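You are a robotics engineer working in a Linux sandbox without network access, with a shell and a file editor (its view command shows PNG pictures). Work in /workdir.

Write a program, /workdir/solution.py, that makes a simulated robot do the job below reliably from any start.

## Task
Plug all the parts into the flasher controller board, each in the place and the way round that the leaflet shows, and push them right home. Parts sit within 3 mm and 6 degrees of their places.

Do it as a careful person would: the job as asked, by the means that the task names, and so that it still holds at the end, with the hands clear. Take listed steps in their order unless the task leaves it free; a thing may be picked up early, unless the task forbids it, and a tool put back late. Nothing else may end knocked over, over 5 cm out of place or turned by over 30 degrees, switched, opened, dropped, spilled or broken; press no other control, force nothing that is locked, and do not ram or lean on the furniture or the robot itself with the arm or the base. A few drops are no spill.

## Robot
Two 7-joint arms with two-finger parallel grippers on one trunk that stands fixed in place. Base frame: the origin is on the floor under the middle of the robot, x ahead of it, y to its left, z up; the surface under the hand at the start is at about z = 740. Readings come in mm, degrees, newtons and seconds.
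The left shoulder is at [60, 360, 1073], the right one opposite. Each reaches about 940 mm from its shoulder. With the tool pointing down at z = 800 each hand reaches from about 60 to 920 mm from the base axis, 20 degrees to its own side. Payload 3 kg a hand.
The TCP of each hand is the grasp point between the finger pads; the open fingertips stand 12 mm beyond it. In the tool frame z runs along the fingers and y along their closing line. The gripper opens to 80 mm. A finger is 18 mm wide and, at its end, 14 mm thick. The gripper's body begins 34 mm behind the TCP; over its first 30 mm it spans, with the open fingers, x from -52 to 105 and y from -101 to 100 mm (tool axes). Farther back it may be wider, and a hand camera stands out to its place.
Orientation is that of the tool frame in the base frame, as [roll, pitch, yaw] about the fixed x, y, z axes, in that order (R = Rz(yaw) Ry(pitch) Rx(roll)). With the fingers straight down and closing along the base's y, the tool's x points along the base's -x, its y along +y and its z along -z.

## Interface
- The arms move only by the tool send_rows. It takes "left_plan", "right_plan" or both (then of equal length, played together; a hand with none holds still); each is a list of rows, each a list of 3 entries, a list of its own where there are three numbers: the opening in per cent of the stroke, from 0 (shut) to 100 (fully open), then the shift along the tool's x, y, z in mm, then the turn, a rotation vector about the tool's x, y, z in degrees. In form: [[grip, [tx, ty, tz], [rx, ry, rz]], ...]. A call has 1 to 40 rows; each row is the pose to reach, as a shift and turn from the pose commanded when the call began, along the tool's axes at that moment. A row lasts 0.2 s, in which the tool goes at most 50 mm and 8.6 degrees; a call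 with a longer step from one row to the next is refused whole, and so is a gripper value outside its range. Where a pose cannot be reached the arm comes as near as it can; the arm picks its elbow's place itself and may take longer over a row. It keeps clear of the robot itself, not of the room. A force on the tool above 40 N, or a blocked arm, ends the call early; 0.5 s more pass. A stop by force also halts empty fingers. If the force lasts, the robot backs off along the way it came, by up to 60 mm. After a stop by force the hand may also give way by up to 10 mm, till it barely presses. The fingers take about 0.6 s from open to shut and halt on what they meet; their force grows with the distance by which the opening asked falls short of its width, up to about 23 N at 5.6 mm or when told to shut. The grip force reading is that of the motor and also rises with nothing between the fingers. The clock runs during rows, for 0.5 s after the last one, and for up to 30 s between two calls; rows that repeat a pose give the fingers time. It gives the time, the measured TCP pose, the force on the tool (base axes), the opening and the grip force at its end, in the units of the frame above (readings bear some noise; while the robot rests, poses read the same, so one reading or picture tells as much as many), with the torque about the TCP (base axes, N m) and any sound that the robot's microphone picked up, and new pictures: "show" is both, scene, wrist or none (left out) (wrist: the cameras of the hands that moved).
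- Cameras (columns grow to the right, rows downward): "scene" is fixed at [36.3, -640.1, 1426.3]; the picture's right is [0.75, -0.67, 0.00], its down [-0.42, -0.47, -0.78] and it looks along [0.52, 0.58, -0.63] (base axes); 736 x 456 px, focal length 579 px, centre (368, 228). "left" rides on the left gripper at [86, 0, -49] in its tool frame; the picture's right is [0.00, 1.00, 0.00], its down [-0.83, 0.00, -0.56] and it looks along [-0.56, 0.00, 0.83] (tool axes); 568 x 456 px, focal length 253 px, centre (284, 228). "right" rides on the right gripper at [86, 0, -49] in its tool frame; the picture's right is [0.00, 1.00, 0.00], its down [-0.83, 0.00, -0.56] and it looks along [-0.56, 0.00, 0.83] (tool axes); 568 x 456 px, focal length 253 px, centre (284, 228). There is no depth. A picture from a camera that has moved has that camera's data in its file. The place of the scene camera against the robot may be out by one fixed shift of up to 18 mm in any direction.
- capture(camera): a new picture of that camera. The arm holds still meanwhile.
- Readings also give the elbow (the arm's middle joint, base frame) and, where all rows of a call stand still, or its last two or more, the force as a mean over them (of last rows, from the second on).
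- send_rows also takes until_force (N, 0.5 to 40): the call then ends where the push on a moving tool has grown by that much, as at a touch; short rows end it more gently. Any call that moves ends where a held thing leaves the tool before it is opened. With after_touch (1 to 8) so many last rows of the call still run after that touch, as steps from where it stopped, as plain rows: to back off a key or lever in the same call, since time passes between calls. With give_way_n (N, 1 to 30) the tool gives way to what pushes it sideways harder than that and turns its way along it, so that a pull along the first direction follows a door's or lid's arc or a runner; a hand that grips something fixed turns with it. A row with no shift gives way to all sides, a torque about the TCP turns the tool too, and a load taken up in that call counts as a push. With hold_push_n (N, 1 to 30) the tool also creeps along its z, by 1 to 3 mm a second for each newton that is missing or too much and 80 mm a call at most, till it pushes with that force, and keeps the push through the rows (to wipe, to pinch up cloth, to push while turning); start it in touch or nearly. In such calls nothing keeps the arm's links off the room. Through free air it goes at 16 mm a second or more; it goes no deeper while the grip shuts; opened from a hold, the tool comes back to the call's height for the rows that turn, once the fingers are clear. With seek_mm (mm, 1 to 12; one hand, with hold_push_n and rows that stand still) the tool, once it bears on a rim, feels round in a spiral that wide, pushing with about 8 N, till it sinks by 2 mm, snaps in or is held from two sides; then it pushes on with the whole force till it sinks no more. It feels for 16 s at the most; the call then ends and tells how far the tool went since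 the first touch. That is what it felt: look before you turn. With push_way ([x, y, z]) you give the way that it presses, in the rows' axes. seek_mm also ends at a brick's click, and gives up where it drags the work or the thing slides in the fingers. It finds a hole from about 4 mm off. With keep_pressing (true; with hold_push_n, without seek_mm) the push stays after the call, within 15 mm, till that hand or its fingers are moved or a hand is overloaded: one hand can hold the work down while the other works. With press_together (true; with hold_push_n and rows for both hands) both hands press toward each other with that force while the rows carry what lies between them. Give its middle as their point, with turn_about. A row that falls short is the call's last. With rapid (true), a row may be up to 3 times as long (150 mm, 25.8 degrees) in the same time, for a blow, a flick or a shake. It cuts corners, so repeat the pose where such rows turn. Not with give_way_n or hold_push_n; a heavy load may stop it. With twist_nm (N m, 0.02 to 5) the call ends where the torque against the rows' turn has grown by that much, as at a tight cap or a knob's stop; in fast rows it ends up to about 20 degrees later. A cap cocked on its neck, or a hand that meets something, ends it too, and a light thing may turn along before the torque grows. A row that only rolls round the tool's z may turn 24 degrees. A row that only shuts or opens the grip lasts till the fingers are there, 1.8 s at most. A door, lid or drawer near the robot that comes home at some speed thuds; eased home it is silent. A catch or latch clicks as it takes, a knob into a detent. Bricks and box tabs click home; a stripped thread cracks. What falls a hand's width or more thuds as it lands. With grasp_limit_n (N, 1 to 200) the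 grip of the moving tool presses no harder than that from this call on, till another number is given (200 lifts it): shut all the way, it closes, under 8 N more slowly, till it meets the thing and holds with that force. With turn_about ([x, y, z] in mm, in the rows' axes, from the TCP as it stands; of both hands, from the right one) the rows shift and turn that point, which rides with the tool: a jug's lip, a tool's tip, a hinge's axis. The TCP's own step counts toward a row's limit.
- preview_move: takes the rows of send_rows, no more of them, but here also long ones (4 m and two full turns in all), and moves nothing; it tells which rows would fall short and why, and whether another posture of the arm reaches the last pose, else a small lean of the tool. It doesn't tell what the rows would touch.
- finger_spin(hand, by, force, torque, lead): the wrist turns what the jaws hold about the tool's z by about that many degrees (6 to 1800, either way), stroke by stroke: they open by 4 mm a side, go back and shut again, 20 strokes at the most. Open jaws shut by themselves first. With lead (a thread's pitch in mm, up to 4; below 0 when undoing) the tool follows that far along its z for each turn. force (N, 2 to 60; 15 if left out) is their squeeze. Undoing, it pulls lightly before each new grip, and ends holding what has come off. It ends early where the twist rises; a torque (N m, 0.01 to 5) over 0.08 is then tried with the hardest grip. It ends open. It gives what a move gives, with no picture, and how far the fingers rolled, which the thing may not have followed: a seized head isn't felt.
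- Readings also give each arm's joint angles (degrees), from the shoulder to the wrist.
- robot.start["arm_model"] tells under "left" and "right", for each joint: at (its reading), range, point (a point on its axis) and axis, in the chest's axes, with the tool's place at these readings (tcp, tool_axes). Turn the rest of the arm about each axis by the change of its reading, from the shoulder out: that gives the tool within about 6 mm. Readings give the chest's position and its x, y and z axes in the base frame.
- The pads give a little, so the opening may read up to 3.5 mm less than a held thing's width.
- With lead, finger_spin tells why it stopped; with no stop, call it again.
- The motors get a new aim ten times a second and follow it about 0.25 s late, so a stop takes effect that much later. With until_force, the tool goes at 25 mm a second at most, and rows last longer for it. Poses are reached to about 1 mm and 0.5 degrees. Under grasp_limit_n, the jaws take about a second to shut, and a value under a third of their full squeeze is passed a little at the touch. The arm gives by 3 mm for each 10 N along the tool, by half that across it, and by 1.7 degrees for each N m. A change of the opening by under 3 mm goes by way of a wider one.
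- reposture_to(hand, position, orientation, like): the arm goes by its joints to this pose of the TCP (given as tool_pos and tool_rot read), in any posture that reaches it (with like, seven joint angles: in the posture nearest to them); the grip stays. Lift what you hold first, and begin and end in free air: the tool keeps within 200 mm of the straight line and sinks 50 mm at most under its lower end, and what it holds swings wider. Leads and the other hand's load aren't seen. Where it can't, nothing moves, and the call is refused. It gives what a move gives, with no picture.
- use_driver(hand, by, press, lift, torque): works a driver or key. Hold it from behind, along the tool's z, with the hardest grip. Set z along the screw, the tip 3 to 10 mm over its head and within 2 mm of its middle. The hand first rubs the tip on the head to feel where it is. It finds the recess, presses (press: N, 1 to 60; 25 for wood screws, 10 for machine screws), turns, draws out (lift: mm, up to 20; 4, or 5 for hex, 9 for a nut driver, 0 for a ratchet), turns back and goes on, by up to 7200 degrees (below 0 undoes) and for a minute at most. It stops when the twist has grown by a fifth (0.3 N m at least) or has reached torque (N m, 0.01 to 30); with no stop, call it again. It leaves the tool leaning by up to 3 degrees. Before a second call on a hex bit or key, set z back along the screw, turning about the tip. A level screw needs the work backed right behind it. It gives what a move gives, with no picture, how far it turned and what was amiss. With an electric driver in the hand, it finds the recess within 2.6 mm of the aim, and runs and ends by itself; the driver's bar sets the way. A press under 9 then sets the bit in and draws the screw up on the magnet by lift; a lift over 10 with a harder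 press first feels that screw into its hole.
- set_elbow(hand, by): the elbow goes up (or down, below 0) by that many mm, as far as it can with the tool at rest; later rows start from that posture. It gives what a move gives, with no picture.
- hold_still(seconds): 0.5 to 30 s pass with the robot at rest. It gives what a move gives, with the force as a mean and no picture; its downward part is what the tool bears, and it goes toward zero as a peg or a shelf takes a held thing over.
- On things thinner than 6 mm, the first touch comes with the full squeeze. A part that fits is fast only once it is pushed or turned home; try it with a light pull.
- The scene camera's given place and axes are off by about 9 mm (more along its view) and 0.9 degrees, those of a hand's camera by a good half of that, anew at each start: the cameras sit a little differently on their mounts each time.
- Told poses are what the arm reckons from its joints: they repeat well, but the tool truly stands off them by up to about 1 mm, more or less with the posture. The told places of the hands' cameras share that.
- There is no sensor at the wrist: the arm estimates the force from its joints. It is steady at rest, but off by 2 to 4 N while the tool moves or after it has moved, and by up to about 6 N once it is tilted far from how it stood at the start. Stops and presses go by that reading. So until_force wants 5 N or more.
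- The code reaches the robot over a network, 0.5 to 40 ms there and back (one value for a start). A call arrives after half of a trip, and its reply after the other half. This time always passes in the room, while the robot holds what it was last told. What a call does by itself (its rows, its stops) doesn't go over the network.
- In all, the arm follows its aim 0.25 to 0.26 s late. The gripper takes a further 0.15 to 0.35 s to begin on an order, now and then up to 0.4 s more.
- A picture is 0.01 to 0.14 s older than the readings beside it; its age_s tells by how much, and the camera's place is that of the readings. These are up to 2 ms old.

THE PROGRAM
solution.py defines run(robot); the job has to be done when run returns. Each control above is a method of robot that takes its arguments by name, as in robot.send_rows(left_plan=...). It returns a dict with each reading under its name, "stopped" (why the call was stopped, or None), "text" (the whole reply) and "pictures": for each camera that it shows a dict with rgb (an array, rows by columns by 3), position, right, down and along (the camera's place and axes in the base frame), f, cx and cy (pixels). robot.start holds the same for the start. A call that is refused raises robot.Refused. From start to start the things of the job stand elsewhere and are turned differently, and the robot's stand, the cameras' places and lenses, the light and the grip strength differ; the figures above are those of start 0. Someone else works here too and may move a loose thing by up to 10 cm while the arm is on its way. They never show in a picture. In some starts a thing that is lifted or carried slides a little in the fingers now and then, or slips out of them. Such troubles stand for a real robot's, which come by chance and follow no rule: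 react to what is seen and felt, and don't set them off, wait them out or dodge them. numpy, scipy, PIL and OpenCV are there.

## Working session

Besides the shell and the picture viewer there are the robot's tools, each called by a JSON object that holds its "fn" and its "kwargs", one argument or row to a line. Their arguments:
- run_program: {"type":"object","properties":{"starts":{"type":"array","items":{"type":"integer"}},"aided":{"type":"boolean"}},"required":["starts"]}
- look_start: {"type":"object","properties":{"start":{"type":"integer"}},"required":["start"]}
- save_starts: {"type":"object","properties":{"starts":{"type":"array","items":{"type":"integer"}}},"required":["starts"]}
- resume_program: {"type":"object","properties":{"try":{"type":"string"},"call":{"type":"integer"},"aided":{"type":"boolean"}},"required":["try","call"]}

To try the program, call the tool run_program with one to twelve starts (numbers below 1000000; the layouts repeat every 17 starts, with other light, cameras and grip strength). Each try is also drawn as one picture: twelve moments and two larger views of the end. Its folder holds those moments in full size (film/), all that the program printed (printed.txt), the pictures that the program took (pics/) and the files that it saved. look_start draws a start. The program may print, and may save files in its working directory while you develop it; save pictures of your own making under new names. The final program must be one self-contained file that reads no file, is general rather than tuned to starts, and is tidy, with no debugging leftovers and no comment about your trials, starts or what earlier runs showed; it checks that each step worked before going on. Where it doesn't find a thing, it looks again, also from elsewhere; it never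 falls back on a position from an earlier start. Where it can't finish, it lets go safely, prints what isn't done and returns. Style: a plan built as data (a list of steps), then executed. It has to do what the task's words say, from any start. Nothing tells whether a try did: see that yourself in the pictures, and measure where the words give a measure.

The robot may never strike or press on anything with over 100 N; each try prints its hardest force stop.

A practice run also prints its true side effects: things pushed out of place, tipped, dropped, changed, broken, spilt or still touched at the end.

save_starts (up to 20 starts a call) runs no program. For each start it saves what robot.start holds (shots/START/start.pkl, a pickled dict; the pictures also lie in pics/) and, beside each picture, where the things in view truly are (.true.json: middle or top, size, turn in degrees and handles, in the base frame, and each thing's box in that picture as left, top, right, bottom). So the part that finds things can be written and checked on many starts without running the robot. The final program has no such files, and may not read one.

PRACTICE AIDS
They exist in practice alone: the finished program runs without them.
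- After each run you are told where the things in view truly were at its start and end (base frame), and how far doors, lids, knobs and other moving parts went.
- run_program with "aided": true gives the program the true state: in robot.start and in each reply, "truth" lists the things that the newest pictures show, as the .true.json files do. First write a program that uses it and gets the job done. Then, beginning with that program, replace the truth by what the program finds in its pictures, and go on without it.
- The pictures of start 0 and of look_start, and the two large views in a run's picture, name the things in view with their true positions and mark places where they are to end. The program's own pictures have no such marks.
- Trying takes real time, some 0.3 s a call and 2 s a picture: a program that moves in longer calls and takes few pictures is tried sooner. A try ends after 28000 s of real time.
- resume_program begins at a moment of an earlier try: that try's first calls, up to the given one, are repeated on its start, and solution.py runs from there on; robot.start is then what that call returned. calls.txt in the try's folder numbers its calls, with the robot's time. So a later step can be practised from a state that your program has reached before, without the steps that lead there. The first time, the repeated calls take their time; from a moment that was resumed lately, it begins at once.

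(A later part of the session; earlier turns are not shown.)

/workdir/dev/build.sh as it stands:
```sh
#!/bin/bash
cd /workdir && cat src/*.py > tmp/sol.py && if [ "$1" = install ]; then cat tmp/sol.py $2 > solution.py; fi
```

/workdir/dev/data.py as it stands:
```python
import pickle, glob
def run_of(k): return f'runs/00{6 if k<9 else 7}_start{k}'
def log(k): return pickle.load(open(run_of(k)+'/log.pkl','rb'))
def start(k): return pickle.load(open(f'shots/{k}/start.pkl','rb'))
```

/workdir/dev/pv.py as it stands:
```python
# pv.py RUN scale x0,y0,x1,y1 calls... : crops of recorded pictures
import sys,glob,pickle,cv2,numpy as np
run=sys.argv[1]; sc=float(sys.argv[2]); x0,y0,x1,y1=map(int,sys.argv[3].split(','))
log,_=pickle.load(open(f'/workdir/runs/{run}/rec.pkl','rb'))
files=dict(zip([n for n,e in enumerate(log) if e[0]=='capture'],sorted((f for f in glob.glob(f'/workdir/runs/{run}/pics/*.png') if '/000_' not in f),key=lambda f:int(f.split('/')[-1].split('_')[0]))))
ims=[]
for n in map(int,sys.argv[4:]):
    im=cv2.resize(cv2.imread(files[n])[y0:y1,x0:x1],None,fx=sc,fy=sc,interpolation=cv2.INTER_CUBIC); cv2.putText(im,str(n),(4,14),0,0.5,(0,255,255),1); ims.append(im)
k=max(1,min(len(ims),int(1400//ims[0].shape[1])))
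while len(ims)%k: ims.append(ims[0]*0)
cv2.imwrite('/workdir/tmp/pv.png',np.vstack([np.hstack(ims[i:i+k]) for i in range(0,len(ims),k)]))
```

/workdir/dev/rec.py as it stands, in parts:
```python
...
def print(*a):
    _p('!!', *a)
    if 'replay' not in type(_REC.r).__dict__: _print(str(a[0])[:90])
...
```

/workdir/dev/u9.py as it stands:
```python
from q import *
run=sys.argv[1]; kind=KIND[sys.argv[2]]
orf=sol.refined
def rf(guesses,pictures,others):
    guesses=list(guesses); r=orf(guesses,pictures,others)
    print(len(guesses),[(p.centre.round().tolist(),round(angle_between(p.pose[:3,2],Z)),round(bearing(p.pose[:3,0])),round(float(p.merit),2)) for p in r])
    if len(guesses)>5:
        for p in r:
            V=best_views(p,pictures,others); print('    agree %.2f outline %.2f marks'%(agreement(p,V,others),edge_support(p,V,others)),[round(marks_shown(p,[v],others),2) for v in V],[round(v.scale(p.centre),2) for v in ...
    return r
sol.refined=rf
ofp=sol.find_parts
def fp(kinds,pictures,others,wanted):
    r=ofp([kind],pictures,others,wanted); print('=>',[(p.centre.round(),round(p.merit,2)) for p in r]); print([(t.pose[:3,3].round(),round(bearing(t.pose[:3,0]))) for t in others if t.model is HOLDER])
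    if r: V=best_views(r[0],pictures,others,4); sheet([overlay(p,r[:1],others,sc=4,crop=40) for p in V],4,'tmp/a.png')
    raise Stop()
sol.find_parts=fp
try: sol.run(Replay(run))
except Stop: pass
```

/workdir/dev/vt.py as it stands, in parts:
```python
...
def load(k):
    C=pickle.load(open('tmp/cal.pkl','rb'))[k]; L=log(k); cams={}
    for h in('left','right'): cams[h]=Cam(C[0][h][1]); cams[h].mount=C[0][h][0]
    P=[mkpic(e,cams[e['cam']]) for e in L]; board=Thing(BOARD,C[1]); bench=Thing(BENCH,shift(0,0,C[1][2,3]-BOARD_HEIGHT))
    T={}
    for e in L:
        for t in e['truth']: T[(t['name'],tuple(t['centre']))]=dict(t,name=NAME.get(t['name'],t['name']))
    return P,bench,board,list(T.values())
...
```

```bash
cd /workdir; for f in runs/01[3-8]_*/log.txt; do awk -v f=$(echo $f | cut -d/ -f2) '/TIMER \[/{on=1; s=f" "$0; sub(/TIMER.*up/,"",s); next} on&&/look /{s=s" L"$0; sub(/lead.*/,"",s)} on&&/held/{t=$0; sub(/.*held/,"",t); s=s t} on&&/push/{t=$0; sub(/.*push/,"",t); print s t; on=0}' $f; done | sed 's/\[[0-9]*\] //g; s/  */ /g' | cut -c1-190; grep -c pop runs/*/log.txt | grep -v ":0"
```

```text
014_start17 0.0 r>(-238,-30|0,58 w40+9) L look [ 0.9 2.3 -0.3] merit 0.85 [-0.7 -0. -0.1] [-0.6 -3. 0.4] true [ 0.9 -0.2 -0.1] True off [ 3.2 0.1 -3.1] snap 
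014_start18 0.0 r~(45,-0|0,5 w40+9) L look [-0.2 0.5 -0.2] merit 0.84 [ 0. 0.3 -0.4] [-0.2 -0.2 0.2] true [-0.7 -0.9 1.4] L look [-0.4 -0.5 0.2] merit 0.86 L look [ 0.4 0.1 -0.6] merit 1.02 
014_start19 0.9 l>(-89,-0|-90,-23 w5+9) L look [ 0.1 -0.4 -0.2] merit 0.74 [-0. 0.3 -0.3] [-1.3 0.9 -0.1] true [ 0.5 -0.1 1.9] True off [-0.4 0.7 2.1] snap seek
014_start20 -0.0 r>(-20,-40|-180,51 w28+4) L look [-1.1 1.2 0.5] merit 0.76 [-0.6 1.6 0.4] [ 0.3 -0.9 -0.2] true [-2.4 -1.5 1.5] True off [ -1.5 -0.4 -15.6] snap seek
014_start21 0.4 l>(-178,-27|-0,38 w40+9) L look [-0.4 -0.1 -0.3] merit 0.73 [0.9 0.1 1.5] [-0.6 -1.4 0.7] true [ 5.3 -0.2 -8. ] False off [ 3.2 -0.4 -2.3] 
014_start21 0.1 l>(3,38|-180,-45 w40+9) L look [-0.1 0.2 0.3] merit 0.76 [ 0.9 -0.4 -0.1] [-0.4 6.9 0.2] true [-0.3 1. 1. ] True off [ 1.8 0.1 -2. ] snap 
014_start23 0.0 l>(-135,50|-180,-38 w40+9) L look [ 1. -0.4 -0.4] merit 0.89 [ 0.2 -0.6 0.7] [ 0.3 1.1 -0.9] true [-0.7 1.4 0.5] True off [ 3.4 0.5 -0.7] snap 
014_start24 0.0 l~(-180,-15|-0,-21 w40+9) L look [ 1.3 0.5 -0.1] merit 0.82 [-0.4 -0.1 -0.6] [ 0.5 1.3 -0.5] true [0. 0.7 1.2] L look [1.3 0.5 0.1] merit 0.75 L look [ 2.2 -0.4 -0.2] merit 0
014_start25 0.0 r>(-225,42|-180,-46 w40+9) L look [ 0.8 1.3 -0.1] merit 0.84 [-0.2 1.1 1.4] [ 2.1 -0.1 1.5] true [ 0.4 -0.9 1. ] True off [ 2.4 -0.6 -0.6] snap 
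014_start26 1.0 r>(-270,-0|-270,0 w5+9) L look [ 0.2 1.5 -0.3] merit 0.82 [1.5 1.3 1.5] [-0.2 -0.5 -0.9] true [-0.6 -1.3 -1.5] True off [-1.3 0.2 -2.1] snap 
015_start35 -0.0 r>(-226,45|0,-45 w28+9) L look [0.1 0.7 0.3] merit 0.89 [ 0.2 -0.1 -0.2] [-0.9 0.8 -0.4] true [1.5 1.3 0.7] True off [-0.4 -0.6 0.9] snap 
015_start37 -0.0 r>(-90,48|-0,-43 w28+9) L look [-0.6 0.9 0.4] merit 0.91 [-1.4 -0.2 -0.6] [-1.2 -1.4 -0. ] true [-0.3 0.6 0.9] True off [-0.4 -0.6 -0.4] snap 
015_start41 1.0 r>(89,-0|-270,1 w5+9) L look [-2.1 0.1 0.8] merit 0.69 [ 0.5 -1.1 -0.2] [-0.1 1.1 2.4] true [-0.7 0.6 -0.2] True off [ 0.7 -0. -0.3] snap 
015_start43 0.0 r>(-79,42|0,-48 w28+9) L look [-1.7 0.8 -0.1] merit 0.88 [-1. 0.2 -1.2] [-0.5 0.2 -0. ] true [0.1 0.1 0.8] True off [ -1.3 1.3 -10.8] snap 
015_start54 -0.0 l>(43,45|-0,-45 w28+9) L look [-0.2 0.3 0.2] merit 0.84 [-0.6 0.4 -0.1] [ 0. -0. -0.] true [0.6 0.3 0.5] True off [ 0.6 -0.6 -0.5] snap 
015_start71 -0.0 r>(-90,45|0,-46 w28+9) L look [-0.6 -1.5 0. ] merit 0.90 [0.7 0.1 1. ] [-0.7 -0.2 -1. ] true [0.3 0. 0.5] True off [-0.2 0.2 0.7] snap 
017_start11 1.0 r>(86,-0|-270,1 w5+9) L look [-1.1 0.4 -0.5] merit 0.75 [-0.3 -1.1 -0.4] [1.2 1. 1.5] true [ 1.4 0.6 -0.3] True off [ 1.2 0.8 -0.2] snap 
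017_start2 1.0 r>(90,-0|90,1 w5+9) L look [-0.2 1.6 0.2] merit 0.65 [ 0.9 -0.4 -0.4] [-0.3 0.3 1.3] true [-0. 0.5 0.8] True off [0.4 0.1 0.5] snap 
017_start28 1.0 r>(87,-0|-270,2 w5+9) L look [-0.8 -0. -0.9] merit 0.75 [-1.8 -0.3 -0.6] [0.3 0.1 0. ] true [ 1.6 0.1 -0.3] True off [ 0.1 1.3 -0.6] snap 
017_start45 1.0 r>(86,-0|-270,1 w5+9) L look [ 0.6 -0.8 -0.7] merit 0.79 [-2.3 0.2 -1.5] [ 0. -0.6 0.2] true [ 1.2 -0.5 0.9] True off [0.3 0.9 0.7] snap 
017_start6 1.0 r>(-269,-0|90,1 w5+9) L look [-0.5 0.2 -0.5] merit 0.79 [-0.9 -1.1 -0.7] [0. 0.3 2.2] true [0. 0.7 0.9] True off [0.9 0.3 0.5] snap 
017_start7 1.0 r>(87,-0|90,1 w5+9) L look [-1.3 -1.5 0.1] merit 0.66 [-1.8 -0.1 -0.6] [ 0.5 -0.7 0.8] true [-0.7 -0.1 -0.1] True off [0.7 0.4 0.1] snap 
017_start88 1.0 r>(-265,-0|-270,3 w5+9) L look [-0.5 0.9 -1.9] merit 0.74 [0.1 0.3 1.4] [ 1.1 0.2 -1.2] true [ 0.1 -0.2 0.3] True off [-1. 0.7 -0.3] snap 
018_start102 1.0 r>(-267,-0|-270,1 w5+9) L look [-1. 1.4 1.5] merit 0.47 [ 1.2 -0.9 0. ] [0.2 0.5 1.4] true [0.8 0.7 1.1] True off [0.6 0.4 1. ] snap 
018_start103 1.0 r>(-265,-0|-270,0 w5+9) L look [ 1.5 1.3 -0.8] merit 0.70 [-0.2 1.5 -0.6] [-0.6 1. -1.3] true [ 1.3 -1.3 -0.2] False off [ 4.7 0.5 -3.9] seek
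018_start103 1.0 r>(-265,-0|-270,-0 w5+9) L look [ 1.5 1.4 -0.5] merit 0.70 [-0.2 1.3 -0.5] [-0.4 0.9 -1. ] true [ 1.6 -0.4 -0.5] True off [-2. 2.1 -1. ] snap seek
018_start105 1.0 r>(-266,-0|-270,0 w5+9) L look [-1. 0.5 -1. ] merit 0.66 [ 0.6 -0.4 -0.6] [ 2.2 -1. 0.1] true [-0.1 0.4 0.3] True off [ 0.5 0.2 -0.1] snap 
018_start106 1.0 r>(-267,-0|-270,-0 w5+9) L look [0.4 1.4 0.1] merit 0.64 [-0.3 0.5 -1.3] [ 2.5 -0.6 -0.8] true [ 2.3 -1. 1.1] True off [-0.4 2.1 1.5] snap seek
018_start107 1.0 r>(-270,-0|90,0 w5+9) L look [-1.6 0.8 0.1] merit 0.69 [-0.5 -1.2 -1.4] [0.7 0.3 2.1] true [1. 0.9 1.2] True off [0.4 1.2 1.6] snap seek
018_start109 1.0 r>(89,-0|-270,0 w5+9) L look [-0.1 0.2 -0.1] merit 0.59 [-0.7 0.6 -0.1] [ 2. 0.7 -1.2] true [ 1.1 -1.2 -1.8] True off [-0. 1. -1.5] snap 
018_start110 1.0 l>(-83,-0|-90,0 w5+9) L look [-1.2 0. 1.5] merit 0.54 [ 0.3 0.4 -0.1] [-1.6 0.8 -0.5] true [ 0.4 -0.4 1. ] True off [0.1 0.2 1.2] snap seek
018_start111 1.0 r>(90,-0|90,0 w5+9) L look [0.7 1.2 0.6] merit 0.73 [1.1 0.4 0.1] [ 0.5 0. -0.9] true [ 0.4 -0.6 0.7] True off [-0.2 0.4 0.5] snap 
018_start112 1.0 r>(-7,-0|0,3 w40+9) L look [-0.7 2.4 -0.3] merit 0.67 [ 0.2 0.1 -0.7] [0.7 1.1 0. ] true [ 0.9 -0.8 0.5] True off [0. 0.4 0.3] snap 
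018_start113 1.0 r>(86,-0|90,1 w5+9) L look [-2.1 0.5 -1.7] merit 0.67 [-0.1 -1. -2.1] [0.2 0.1 1.4] true [ 0.3 -0.1 -0. ] True off [0.2 0.1 0.4] snap 
018_start114 1.0 r>(-270,-0|90,1 w5+9) L look [-0.6 -0.4 -0. ] merit 0.53 [-1. -0.8 -0.8] [1.1 0.2 1.2] true [-0.1 0.4 0.5] True off [0.7 0.3 0.3] snap 
018_start130 1.0 r>(85,-0|-270,0 w5+9) L look [-0.6 1.7 0.2] merit 0.74 [ 0.9 -0.4 -0.4] [0.6 0.2 0.5] true [ 0.9 -0.3 0.5] True off [0.3 0.4 0.2] snap 
runs/014_start24/log.txt:1
runs/014_start25/log.txt:1
runs/018_start107/log.txt:1
runs/018_start114/log.txt:1
runs/018_start130/log.txt:1
```

```bash
cd /workdir; python3 dev/pv.py 018_start103 3 200,170,370,330 122 124 131 137 144 203; cat dev/rp.py; grep -n "def " dev/vt.py
```

```text
# replay a recorded run offline:  python3 rp.py 008_start0 [stop_at_call]
from vt import *
import glob
class Stop(BaseException): pass
class Replay:
    replay=True
    class Refused(Exception): pass
    def __init__(s,run,stop=10**9):
        s.dir='runs/'+run; s.log,s.events=pickle.load(open(s.dir+'/rec.pkl','rb')); s.n=0; s.start=s.log[0][2]; s.stop=stop
        s.files=dict(zip([n for n,e in enumerate(s.log) if e[0]=='capture'],sorted((f for f in glob.glob(s.dir+'/pics/*.png') if '/000_' not in f),key=lambda f:int(f.split('/')[-1].split('_')[0]))))
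    def shot(s,n,c): return dict(s.log[n][2]['pictures'][c],rgb=cv2.imread(s.files[n])[...,::-1].copy())
    def __getattr__(s,name):
        def call(**kw):
            s.n+=1
            if s.n>s.stop or s.n>=len(s.log): raise Stop()
            nm,k,reply=s.log[s.n]
            if nm!=name: print('DIVERGED at',s.n,nm,name); raise Stop()
            if isinstance(reply,str): raise s.Refused(reply)
            return dict(reply,pictures={c:s.shot(s.n,c) for c in reply['pictures']})
        return call
if __name__=='__main__':
    exec(open('dev/rec.py').read(),sol.__dict__)
    try: sol.run(Replay(sys.argv[1],*map(int,sys.argv[2:])))
    except Stop: pass
8:def told(p): return pose(np.array([p['right'],p['down'],p['along']]).T,p['position'])
9:def ortho(T):
13:    def __init__(s,tint=(1,1,1)): s.mount=NOM.copy(); s.told=NOM.copy(); s.pad_point=None; s.tint=np.array(tint,np.float32)
14:def mkpic(e,cam):
16:def overlay(pic,things,others=(),sc=3,crop=None,found=False,raw=True):
32:def sheet(ims,cols,out='tmp/a.png',labels=None):
40:def labels(p):
44:def load(k):
52:def compare(parts,T):
63:def from_truth(t):
74:def best_truth(t,P,others):
80:def closeups():
```

View /workdir/tmp/pv.png

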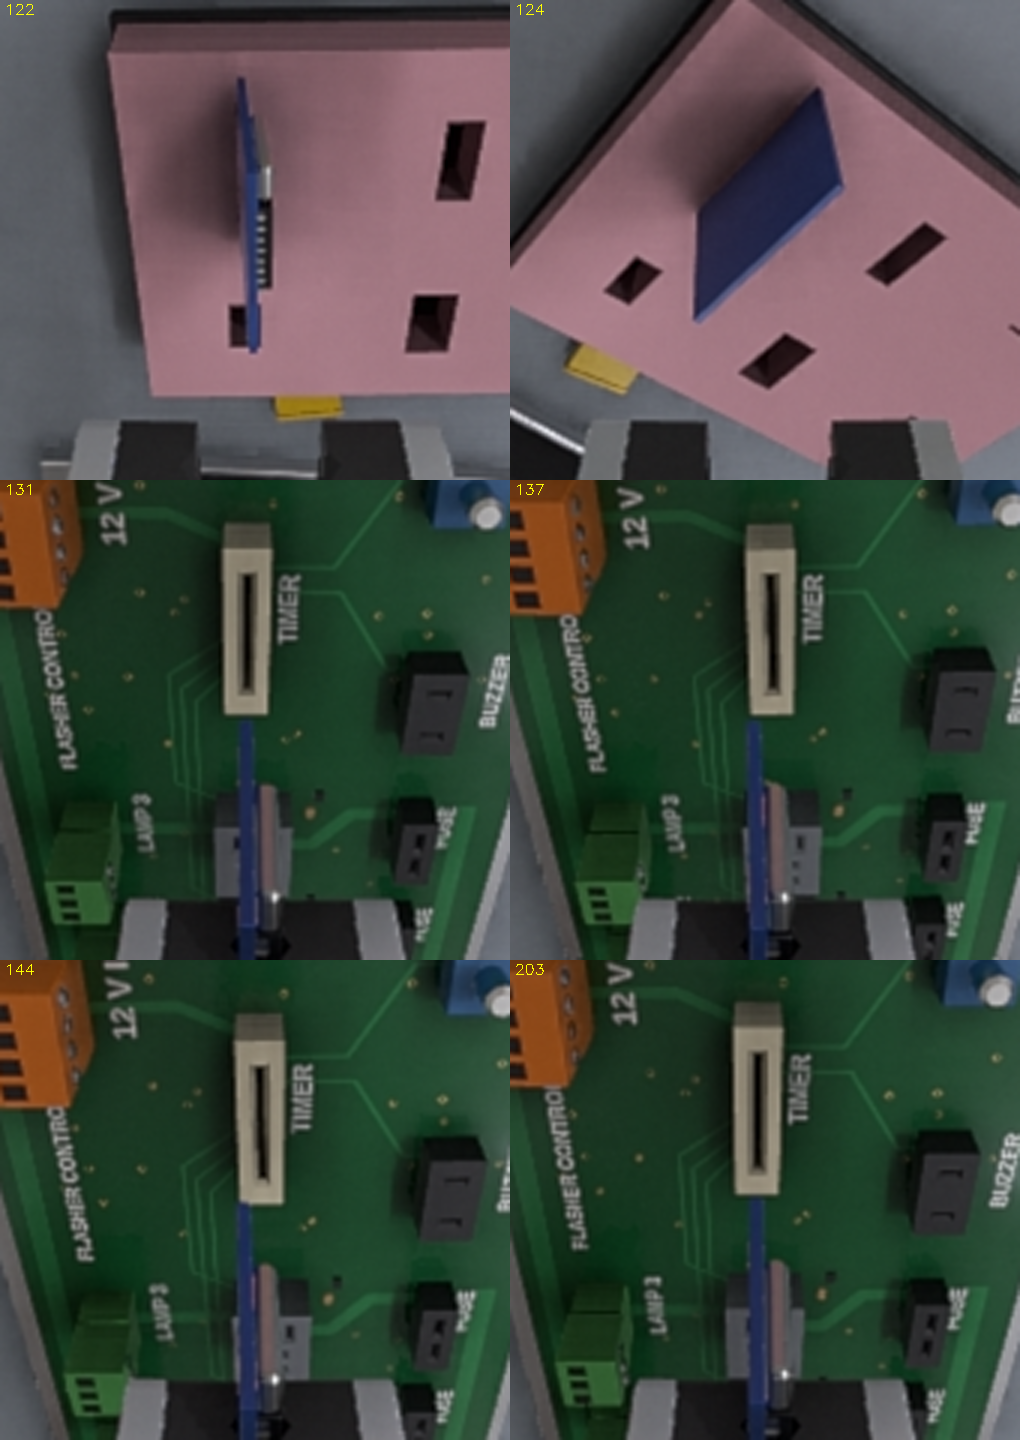

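```bash
cd /workdir; grep -B3 -A2 pop runs/014_start24/log.txt runs/014_start25/log.txt runs/018_start107/log.txt runs/018_start114/log.txt | cut -d/ -f2- | cut -c1-150; sed -n 14,40p dev/vt.py
```

```text
014_start24/log.txt-[669] RATE [ 820. -422.  749.] up 1.0 r>(-104,-30|-15,-30 w18+9)
014_start24/log.txt-[673]   look [-0.6 -1.2  1.7] merit 0.77 lead 0.0 calls 1
014_start24/log.txt-[679]   held [ 0.7  0.2 -0.3] [-0.3 -0.9  0.2] true [1.1 0.3 0.9]
014_start24/log.txt:[682]   push True off [ 0.2 -0.2  1.1] snappop 
014_start24/log.txt-[685]   seat True [ 0.3  0.9  0.6  0.4 -0.2 -0. ] merit 0.90 calls 1
014_start24/log.txt-[687]   look [-1.   0.4  1.7] merit 1.05 lead 0.0 calls 1
--
014_start25/log.txt-[372]   held [ 0.3 -0.3 -0.8] [2.1 0.8 0.1] true [-0.4  0.3  1.2]
014_start25/log.txt-[375]   push False off [-1.  -0.2  0.7]  seek
014_start25/log.txt-[378]   held [0.2 0.2 0.1] [0.1 0.6 0.1] true [-0.4  0.4  1.9]
014_start25/log.txt:[381]   push True off [-0.8 -0.4 -0.1] snappop 
014_start25/log.txt-[384]   seat True [-0.5  0.1  0.9  0.3  0.9  0. ] merit 0.99 calls 1
014_start25/log.txt-[386]   look [-0.2  0.9  0.4] merit 0.84 lead 0.0 calls 1
--
018_start107/log.txt-[166] RATE [ 636. -310.  749.] up 1.0 r>(-45,-15|45,-15 w18+9)
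018_start107/log.txt-[171]   look [ 0.2 -0.1  0.9] merit 1.04 lead 0.0 calls 1
018_start107/log.txt-[177]   held [-0.  -0.6 -1. ] [-0.5 -0.7  0.2] true [ 0.8 -0.   1. ]
018_start107/log.txt:[180]   push True off [0.4 0.7 1.2] snappop 
018_start107/log.txt-[183]   seat True [-0.8  1.   1.1  0.8  0.8 -0. ] merit 0.94 calls 1
018_start107/log.txt-[185]   look [-0.2  0.3  1.1] merit 0.83 lead 0.0 calls 1
--
018_start114/log.txt-[185] RATE [ 582. -235.  749.] up 1.0 r>(-31,-0|60,1 w18+9)
018_start114/log.txt-[189]   look [ 0.2 -0.6  0.1] merit 0.96 lead 0.0 calls 1
018_start114/log.txt-[195]   held [-0.1 -0.4 -0.4] [-0.6  0.5  0. ] true [1.  0.1 0.5]
018_start114/log.txt:[198]   push True off [ 0.3  0.3 -0.1] snappop 
018_start114/log.txt-[201]   seat True [ 0.   0.2  1.2 -1.5 -3.2  0. ] merit 0.76 calls 1
018_start114/log.txt-[203]   look [-1.4 -0.6  0.5] merit 0.90 lead 0.0 calls 1
def mkpic(e,cam):
    return Picture(e['pic'],cam,ortho(told(e['pic']))@inverse(NOM),e['state'][e['cam']+'_width'])
def overlay(pic,things,others=(),sc=3,crop=None,found=False,raw=True):
    im=np.ascontiguousarray(pic.raw[...,::-1]) if raw else np.clip(pic.colours[...,::-1],0,255).astype(np.uint8)
    if crop is None: crop=(0,0,*pic.size)
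    elif isinstance(crop,(int,float)):
        c=pic.project(things[0].centre).astype(int); crop=(c[0]-crop,c[1]-crop,c[0]+crop,c[1]+crop)
    x0,y0,x1,y1=map(int,crop)
    im=cv2.warpAffine(im,np.float32([[sc,0,(0.5-x0)*sc-0.5],[0,sc,(0.5-y0)*sc-0.5]]),(int((x1-x0)*sc),int((y1-y0)*sc)),flags=cv2.INTER_CUBIC)
    for t in things:
        e=visible_edges(pic,t,[o for o in list(others)+list(things) if o is not t and not (o.model is t.model and distance(o.pose,t.pose)<8)])
        if not len(e.points): continue
        for p in e.pixels: cv2.circle(im,tuple(np.int32(((p-(x0,y0)+.5)*sc-.5)*8)),6,(255,0,255),-1,cv2.LINE_AA,3)
        if found:
            o,c=find_edges(pic,e,2)
            for p,cc in zip(e.pixels+o[:,None]*e.across,c):
                if cc>.1: cv2.circle(im,tuple(np.int32(((p-(x0,y0)+.5)*sc-.5)*8)),4,(255,255,0),-1,cv2.LINE_AA,3)
    return np.ascontiguousarray(im[::-1,::-1])
def sheet(ims,cols,out='tmp/a.png',labels=None):
    H=max(i.shape[0] for i in ims);W=max(i.shape[1] for i in ims)
    ims=[cv2.copyMakeBorder(i,0,H-i.shape[0],0,W-i.shape[1],0) for i in ims]
    for i,l in zip(ims,labels or []): cv2.putText(i,str(l),(3,13),0,0.45,(0,255,255),1)
    while len(ims)%cols: ims.append(ims[0]*0)
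    cv2.imwrite(out,np.vstack([np.hstack(ims[i:i+cols]) for i in range(0,len(ims),cols)]))
TABLE=Thing(BENCH,shift(0,0,740))
SHOW=np.array([c[:3] for c in PALETTE.values()],np.uint8); SHOW[MATERIAL['unknown']]=(255,0,255); SHOW[MATERIAL['metal']]=(0,255,255); SHOW[MATERIAL['grey']]=(90,60,120)
def labels(p):
```

```bash
cd /workdir; cat > dev/w2.py <<'EOF'
import pickle,glob,collections,re,numpy as np
C=collections.defaultdict(collections.Counter); H=collections.Counter()
for d in sorted(glob.glob('runs/01[3-9]_*')+glob.glob('runs/02*')):
    try: log,ev=pickle.load(open(d+'/rec.pkl','rb'))
    except Exception: continue
    kinds={n:e['kind'] for n,t,e in ev if t=='carried'}; kind=None
    for n,(nm,kw,r) in enumerate(log):
        kind=kinds.get(n,kind)
        if isinstance(r,str): continue
        h=r.get('heard')
        if h:
            H[str(h)]+=1
            if 'snap' in str(h) or 'pop' in str(h):
                C[kind][(str(h),'seek' if 'seek_mm' in kw else kw.get('until_force','free'))]+=1
for k in C: print(k,dict(C[k]))
print(H)
EOF
python3 dev/w2.py; python3 dev/calls.py 018_start107 178 182 50;  python3 dev/calls.py 018_start114 196 200 50; python3 dev/calls.py 018_start105 96 106 50;
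```

```text
orange plug {('snap', 23.0): 33, ('snap', 'seek'): 10}
green plug {('snap', 23.0): 111, ('snap', 'seek'): 14}
timer card {('snap', 23.0): 37, ('snap', 'seek'): 7}
relay {('snap', 'seek'): 25, ('snap', 23.0): 95}
knob {('snap', 8.0): 26, ('snap', 'seek'): 14, ('pop', 23.0): 7, ('snap', 'free'): 2}
buzzer {('snap', 'seek'): 30, ('snap', 23.0): 9}
blue fuse {('snap', 23.0): 34, ('snap', 8.0): 5, ('snap', 'seek'): 6}
red fuse {('snap', 23.0): 31, ('snap', 'seek'): 6, ('snap', 8.0): 3}
yellow fuse {('snap', 8.0): 5, ('snap', 23.0): 34, ('snap', 'seek'): 2}
Counter({'snap': 539, 'pop': 7, 'thud': 2, 'thud, thud': 1})
178 r 355.3 2 g0  [540.6, -74.3, 822.6] [-180.   15. -134.] F [-1.2, 0.9, 1.8] w 18.1  
179 r 359.8 20 g0 {'until': 8.0} [541.3, -74.7, 790.0] [-179.   15. -135.] F [2.4, 0.2, 1.5] w 17.8 snap stopped in row 20 (right hand): the force on the t
180 r 362.5 13 g0 {'until': 23.0} [541.0, -74.5, 789.6] [-179.   16. -135.] F [0.2, 0.6, 1.0] w 17.8 pop stopped in row 11 (right hand): the force on the t
181 r 363.9 2 g30  [540.2, -75.5, 789.5] [-180.   15. -135.] F [0.4, 0.7, 0.2] w 24.0  
182 r 365.2 4 g30  [539.6, -75.1, 839.2] [-180.   15. -135.] F [-1.5, 0.1, 0.7] w 24.0  
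196 r 376.9 2 g0  [544.4, -22.4, 825.4] [-180.   -0. -120.] F [1.8, 0.5, 0.8] w 17.9  
197 r 381.4 20 g0 {'until': 8.0} [544.7, -21.4, 791.3] [-179.    0. -120.] F [0.7, 0.4, 5.2] w 17.9 snap 
198 r 384.1 12 g0 {'until': 23.0} [544.8, -21.4, 791.0] [-179.    0. -120.] F [1.7, 1.6, 0.7] w 17.9 pop stopped in row 11 (right hand): the force on the t
199 r 385.5 2 g30  [544.8, -21.4, 790.9] [-179.    0. -120.] F [1.5, 1.8, 1.0] w 23.9  
200 r 386.8 4 g30  [544.5, -21.2, 841.0] [-179.    0. -120.] F [1.0, -1.1, 1.2] w 23.9  
96 r 197.0 2 g0  [725.9, -73.3, 825.8] [180.  -1.   0.] F [-1.6, 0.3, -1.3] w 15.4  
97 r 200.6 19 g0 {'until': 8.0} [727.1, -72.8, 798.5] [180.  -1.  -0.] F [-1.3, -1.5, 0.9] w 15.4  stopped in row 15 (right hand): the force on the t
98 r 203.1 2 g0 {'hold_': 23.0, 'seek_': 3} [725.8, -73.1, 798.0] [180.  -1.  -0.] F [-0.7, -1.7, 0.0] w 15.4  stopped in row 2 (right hand): the force on the to
99 r 204.2 3 g0  [726.0, -73.1, 822.2] [180.  -1.  -0.] F [-1.2, 0.7, -0.8] w 15.4  
100 r 205.3 3 g0  [726.2, -72.9, 841.1] [180.  -1.   0.] F [1.1, 0.1, -0.2] w 15.4  
101 capture right [('green terminal plug', [727.0, -73.0, 829.0], -90.0, 1)]
102 r 206.9 2 g0  [725.0, -71.7, 826.4] [180.  -2.  -0.] F [0.3, -0.5, 0.2] w 15.4  
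103 r 210.0 19 g0 {'until': 8.0} [725.9, -73.0, 800.5] [180.  -2.   0.] F [-0.5, -3.0, 0.6] w 15.4  stopped in row 13 (right hand): the force on the t
104 r 216.1 2 g0 {'hold_': 23.0, 'seek_': 3} [725.8, -74.3, 793.7] [-180.   -2.   -0.] F [-0.4, -2.0, -0.1] w 15.4 snap stopped in row 2 (right hand): it sank and bears a
105 r 217.4 2 g27  [725.9, -74.3, 792.6] [-180.   -2.   -0.] F [-1.5, -1.2, -0.8] w 21.6  
106 r 218.7 4 g27  [726.3, -74.7, 843.2] [-180.   -2.   -0.] F [-1.3, -0.1, -1.2] w 21.6  
```

```bash
cd /workdir; sed -n '/FUSE 2/,/FUSE 1/p' runs/018_start106/log.txt | cut -c1-150 | head -24; python3 dev/calls.py 018_start106 356 369 50; sed -n '/FUSE 3/,/FUSE 2/p' runs/018_start110/log.txt | cut -c1-150 | head -12;  python3 dev/calls.py 018_start110 270 275 50;
```

```text
[337] FUSE 2 [432. -52. 743.] up 0.0 r~(-29,-0|-90,0 w19+9)
[341]   look [-0.7  0.3  0.2] merit 0.89 lead 0.0 calls 1
[348]   held [-0.6  1.  -0.3] [ 0.  -0.6 -0.1] true [-0.5 -0.6  0.1]
[354]   look [-2.1  0.4  0.3] merit 0.92 lead 0.0 calls 1
[354] FUSE 2 [468. -66. 743.] up 0.0 r>(90,-30|-180,57 w19+9)
[358]   look [2.  0.9 0.3] merit 0.88 lead 0.0 calls 1
[365]   held [-0.1  1.6 -0.2] [ 0.2  0.8 -0.1] true [ 1.5 -1.8  0.2]
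[368]   push False off [-0.5  1.1 -2.5]  
[372]   held [-0.5  1.6 -0.3] [-0.   0.3  0.1] true [ 7.9 -2.7 -3.3]
[375]   push False off [-0.4  1.1 -1.5]  
[378]   held [1.  1.6 0.5] [ 0.1  0.8 -0. ] true [ 6.7 -4.3 -2.8]
[381]   push False off [-1.1  1.6 -2.6]  
[382] !! yellow fuse into FUSE 2: it doesn't go in
[387]   put back at [472. -74. 755.]
[423]   looked 14 False doubts 0 missing [] last ('red fuse', array([419., 192., 743.]), np.float64(0.79))
[423] stock 2 0.90 0.79 []
[423] FUSE 2 [472. -75. 742.] up 0.0 r>(-268,-30|-180,59 w19+9)
[427]   look [0.8 2.  0.6] merit 0.89 lead 0.0 calls 1
[434]   held [ 0.1  1.3 -0.4] [ 0.1  1.1 -0. ] true [ 1.4 -1.   1.2]
[437]   push True off [-0.6 -0.7 -0.2] snap 
[442]   seat True [ 0.1  0.1  0.8 -0.4  0.1  0. ] merit 0.76 calls 3
[442] FUSE 1 [419. 192. 743.] up 0.0 r>(-265,-30|-180,58 w19+9)
356 r reposture [499.9, -74.0, 1000.0] None
357 r 669.5 7 g35  [468.5, -73.9, 806.1] [180.  30. -90.] F [-2.3, 2.0, 1.0] w 28.1  
358 capture right []
359 r 670.5 2 g35  [470.4, -73.4, 790.8] [-180.   30.  -89.] F [-0.4, 1.3, 0.8] w 28.1  
360 r 674.1 17 g35 {'until': 6.0} [470.4, -73.6, 755.5] [180.  30. -89.] F [-1.8, 1.5, 0.8] w 28.1  stopped in row 16 (right hand): the force on the t
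361 r 675.0 2 g35  [470.4, -73.6, 755.7] [180.  30. -89.] F [-1.7, 1.3, 0.7] w 28.1  
362 r 676.3 2 g0  [470.4, -73.6, 755.9] [180.  30. -89.] F [-1.5, 0.7, 1.2] w 18.3  
363 r 677.6 4 g0  [470.5, -73.5, 805.4] [180.  30. -89.] F [-1.1, 2.1, 0.6] w 18.3  
364 r 681.8 18 g0  [529.8, 168.9, 838.9] [-180.  -58.   -0.] F [0.0, -0.5, 1.6] w 18.3  
365 capture right [('yellow fuse', [543.0, 169.0, 831.0], 91.0, 1)]
366 r 682.9 2 g0  [530.9, 168.7, 823.6] [-180.  -58.   -0.] F [0.2, -1.1, 1.7] w 18.3  
367 r 686.6 18 g0 {'until': 8.0} [530.4, 170.7, 794.0] [180. -58.  -0.] F [-0.1, -0.8, 3.1] w 18.3  stopped in row 16 (right hand): the force on the t
368 r 690.3 16 g0 {'until': 23.0} [530.0, 171.0, 786.2] [-180.  -59.   -1.] F [-0.9, -1.0, 24.4] w 17.4  
369 r 691.4 3 g0  [530.9, 170.2, 801.0] [180. -58.   0.] F [0.1, 0.4, 0.7] w 17.4  
[231] FUSE 3 [656. 192. 742.] up 0.0 l~(-153,15|-0,15 w19+9)
[235]   look [-1.6 -0.1  0.2] merit 0.91 lead 0.0 calls 1
[242]   held [ 0.4 -0.  -0.3] [-0.1  0.8 -0.4] true [ 0.1 -0.4  0.8]
[248]   look [-0.3 -0.5  0. ] merit 0.83 lead 0.0 calls 1
[248] FUSE 3 [374. 142. 742.] up 0.0 r>(89,-30|-180,58 w19+9)
[253]   look [-0.6 -0.2  0. ] merit 0.78 lead 0.0 calls 1
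[260]   held [-1.  -1.  -0.9] [ 0.3  0.5 -0. ] true [0.7 0.9 0.6]
[263]   push True off [-0.7  0.8 -0.6] snap 
[266]   seat True [-0.1  0.3  0.1 -0.2 -0.  -0.2] merit 0.55 calls 1
[266] FUSE 2 [ 400. -108.  742.] up 0.0 r~(39,-0|-45,-0 w19+9)
270 capture right []
271 r 511.9 2 g35  [402.2, -106.1, 787.3] [-180.   -0. -140.] F [0.5, 0.0, 1.0] w 27.8  
272 r 515.5 17 g35 {'until': 6.0} [402.2, -106.7, 752.1] [ 180.    0. -140.] F [0.9, -0.9, 0.7] w 27.8  stopped in row 16 (right hand): the force on the t
273 r 516.4 2 g35  [402.6, -106.4, 753.3] [ 180.    0. -140.] F [0.6, -1.0, 1.2] w 27.8  
274 r 517.9 2 g0  [402.6, -106.4, 753.3] [ 180.    0. -140.] F [1.2, -1.4, 1.2] w 18.0  
275 r 519.2 4 g0  [402.4, -106.0, 803.2] [ 180.    0. -140.] F [0.7, -0.5, 0.4] w 18.0  
```

```bash
cd /workdir; sed -n '/RELAY 3/,/RATE/p' runs/018_start111/log.txt | cut -c1-190 | head -40; sed -n '1,/LAMP 1/p' runs/018_start106/log.txt | cut -c1-190 | head -40
```

```text
[170] RELAY 3 [453. -11. 758.] up 1.0 l>(9,-0|-90,-0 w16+9)
[179]   look [-0.3 -1.2  0.3] merit 0.51 lead 1.0 calls 6
[181] !! relay into RELAY 3: the fingers met something
[182] RELAY 3 [453. -12. 759.] up 1.0 l>(3,-0|-90,-0 w16+9)
[191]   look [-0.1  0.  -0.5] merit 0.52 lead 1.1 calls 6
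[193] !! relay into RELAY 3: the fingers met something
[194] RELAY 3 [453. -12. 758.] up 1.0 l>(-2,-0|-90,-0 w16+9)
[203]   look [-0.3 -0.3  0.1] merit 0.50 lead 1.1 calls 6
[205] !! relay into RELAY 3: the fingers met something
[206] RELAY 3 [452. -12. 758.] up 1.0 l>(85,-0|-0,1 w23+9)
[217]   look [0.3 0.4 0.3] merit 0.53 lead 1.4 calls 8
[220] !! relay into RELAY 3: the fingers shut to 15.1 mm
[222] RELAY 3 [453. -12. 759.] up 1.0 l>(-185,-0|90,-1 w16+9)
[230] !! relay into RELAY 3: it isn't where it was
[238]   looked 3 [453. -12.] doubts 0 missing [] last ('relay', array([453., -14., 758.]), np.float64(0.87))
[238] RELAY 3 [453. -14. 758.] up 1.0 l>(-96,-0|-90,-1 w16+9)
[243]   look [-0.9 -0.3 -0.1] merit 1.04 lead 3.9 calls 1
[249]   held [-0.1  0.  -0.6] [ 0.7  0.2 -0.5] true [ 0.3 -0.3  0.3]
[252]   push True off [-0.1 -0.2  0.1] snap seek
[255]   seat True [ 0.5  0.1 -0.8 -0.1 -0.2 -0.4] merit 0.89 calls 1
[255] RATE [754. 154. 749.] up 1.0 l>(32,-0|30,-0 w18+9)
[31]   looked 14 False doubts 1 missing [] last ('relay', array([480., 138., 748.]), np.float64(0.63))
[31] stock 13 0.92 0.91 0.89 0.87 0.81 0.81 0.81 0.80 0.78 0.75 0.74 0.70 0.63 []
[31] 12 V IN [ 456. -118.  752.] up 1.0 r>(10,-0|-270,-0 w14+9)
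[35]   look [ 0.2  0.3 -0.1] merit 0.97 lead 3.8 calls 1
[40] !! orange plug into 12 V IN: the right arm was held up: stopped in row 13 (right hand): the held thing left the tool; the commanded pose is now the measured one
[50]   looked 3 [626.  32.] doubts 0 missing [] last ('orange plug', array([620., -23., 747.]), np.float64(0.86))
[50] 12 V IN [620. -23. 747.] up -0.0 r~(-257,-0|0,-0 w23+9)
[55]   look [1.  2.3 0.2] merit 0.92 lead 3.0 calls 1
[57] !! orange plug into 12 V IN: the fingers met something
[58] 12 V IN [621. -21. 748.] up -0.0 r~(-77,15|-0,14 w23+9)
[62]   look [-1.9 -1.   0.1] merit 0.94 lead 3.3 calls 1
[68]   held [-1.3 -0.1  1.1] [ 0.5 -1.7 -0.8] true [-1.4 -0.5  0.9]
[74]   look [ 0.6 -0.1 -0.1] merit 0.94 lead 3.2 calls 1
[74] 12 V IN [ 472. -130.  747.] up -0.0 r~(-91,55|90,-35 w22+9)
[78]   look [-1.2  0.4 -0. ] merit 0.96 lead 3.1 calls 1
[85]   held [-1.   1.1 -0.2] [ 0.1 -5.7 -0. ] true [-0.5 -1.7  1.5]
[91]   look [2.3 2.7 0.1] merit 1.02 lead 5.0 calls 1
[91] 12 V IN [ 472. -128.  752.] up 1.0 r>(-0,-0|-270,0 w14+9)
[95]   look [-0.6 -2.2 -0.1] merit 0.96 lead 3.7 calls 1
[100] !! orange plug into 12 V IN: the right arm was held up: stopped in row 3 (right hand): the held thing left the tool; the commanded pose is now the measured one
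[109]   looked 3 [ 485. -115.] doubts 0 missing [] last ('orange plug', array([ 471., -130.,  752.]), np.float64(0.86))
[109] 12 V IN [ 471. -130.  752.] up 1.0 l>(-90,-0|0,0 w22+9)
[114]   look [-0.4 -0.4  0.3] merit 0.96 lead 4.7 calls 1
[120]   held [-0.   0.1 -0. ] [ 0.2  0.7 -0.2] true [-0.3  0.6  0.4]
[123]   push True off [ 0.6 -0.3  0. ] snap 
[126]   seat True [-0.  -0.6  0.6  0.1  0.1 -0.2] merit 0.74 calls 1
[126] LAMP 1 [636. 317. 762.] up 1.0 l>(0,-0|-90,1 w14+9)
```

```bash
cd /workdir; head -3 runs/018_start111/log.txt | cut -c1-200; timeout 300 python3 dev/u9.py 018_start111 relay 2>&1 | cut -c1-260 | tail -32
```

```text
[31]   looked 14 False doubts 0 missing [] last ('relay', array([453., -11., 758.]), np.float64(0.58))
[31] stock 13 1.02 0.88 0.87 0.86 0.84 0.84 0.84 0.83 0.82 0.81 0.79 0.68 0.58 []
[31] 12 V IN [ 709. -234.  752.] up 1.0 r>(53,-0|90,0 w14+9)
16 []
16 []
18 []
16 []
16 []
16 []
16 []
16 []
16 []
18 []
16 []
16 []
16 []
16 []
16 []
16 []
16 []
16 []
16 []
16 []
16 []
16 []
16 []
16 []
16 []
16 [([386.0, 50.0, 748.0], 90, 16, 0.31)]
    agree 0.48 outline 0.10 marks [0.0, 0.0, 0.0] [np.float64(1.21), np.float64(1.25), np.float64(0.95)]
16 []
16 []
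16 []
=> [(array([525., 112., 759.]), np.float64(0.82)), (array([485., 198., 759.]), np.float64(0.81)), (array([453., -11., 758.]), np.float64(0.58))]
[(array([684., 320., 740.]), 88), (array([ 633., -142.,  740.]), 90)]
```

```bash
cd /workdir; timeout 300 python3 dev/u9.py 018_start111 relay 2>&1 | grep -A3 "45[0-9].0, -1" | cut -c1-300 | head -32; python3 dev/calls.py 018_start111 170 181 40 70 | cut -c1-200; python3 dev/pv.py 018_start111 2.5 200,170,380,330 174 176 178 234 236 243
```

```text
16 [([453.0, -10.0, 758.0], 0, 10, 0.6), ([454.0, -16.0, 750.0], 99, -15, 0.43), ([449.0, -16.0, 750.0], 99, -57, 0.39), ([450.0, -15.0, 749.0], 0, 3, 0.37), ([456.0, -12.0, 759.0], 0, 75, 0.35)]
    agree 0.61 outline 0.24 marks [np.float32(1.0), np.float32(0.85), np.float32(1.0)] [np.float64(1.79), np.float64(1.2), np.float64(1.25)]
    agree 0.58 outline 0.19 marks [0.0, 0.0, 0.0] [np.float64(1.71), np.float64(1.2), np.float64(1.17)]
    agree 0.49 outline 0.19 marks [0.0, 0.0, 0.0] [np.float64(1.72), np.float64(1.2), np.float64(1.17)]
170 capture left [('relay', [635.0, 118.0, 786.0], -91.0, 1)]
171 l 339.6 7 g26  [500.5, 119.4, 1000.1] [180.  -0.  89.] F [1.6, -0.4, 1.3] w 20.9  
172 l reposture [500.6, 59.9, 999.9] None
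173 l 344.8 7 g31  [452.8, -11.5, 822.7] [-180.    0. -171.] F [-0.8, 0.3, 1.8] w 24.8  
174 capture left [('relay', [452.0, -13.0, 758.0], -66.0, 0)]
175 l 346.8 7 g31  [453.8, -10.6, 828.5] [ 180.    0. -131.] F [0.2, 1.5, -0.6] w 24.8  
176 capture left []
177 l 350.0 13 g31  [453.2, -9.6, 828.3] [-180.    0.  148.] F [-1.3, -1.5, -0.9] w 24.8  
178 capture left []
179 l 352.3 8 g31  [452.6, -11.8, 822.8] [-180.    0. -171.] F [-0.1, 1.7, 1.8] w 24.8  
180 l 353.4 3 g31  [452.6, -12.0, 808.1] [-180.    0. -177.] F [-0.7, 0.3, 1.7] w 24.8  
181 l 355.3 17 g31 {'until': 6.0} [453.0, -11.6, 788.9] [-180.    0. -177.] F [-0.1, -0.5, 2.4] w 24.8  stopped in row 7 (left hand): the force 
```

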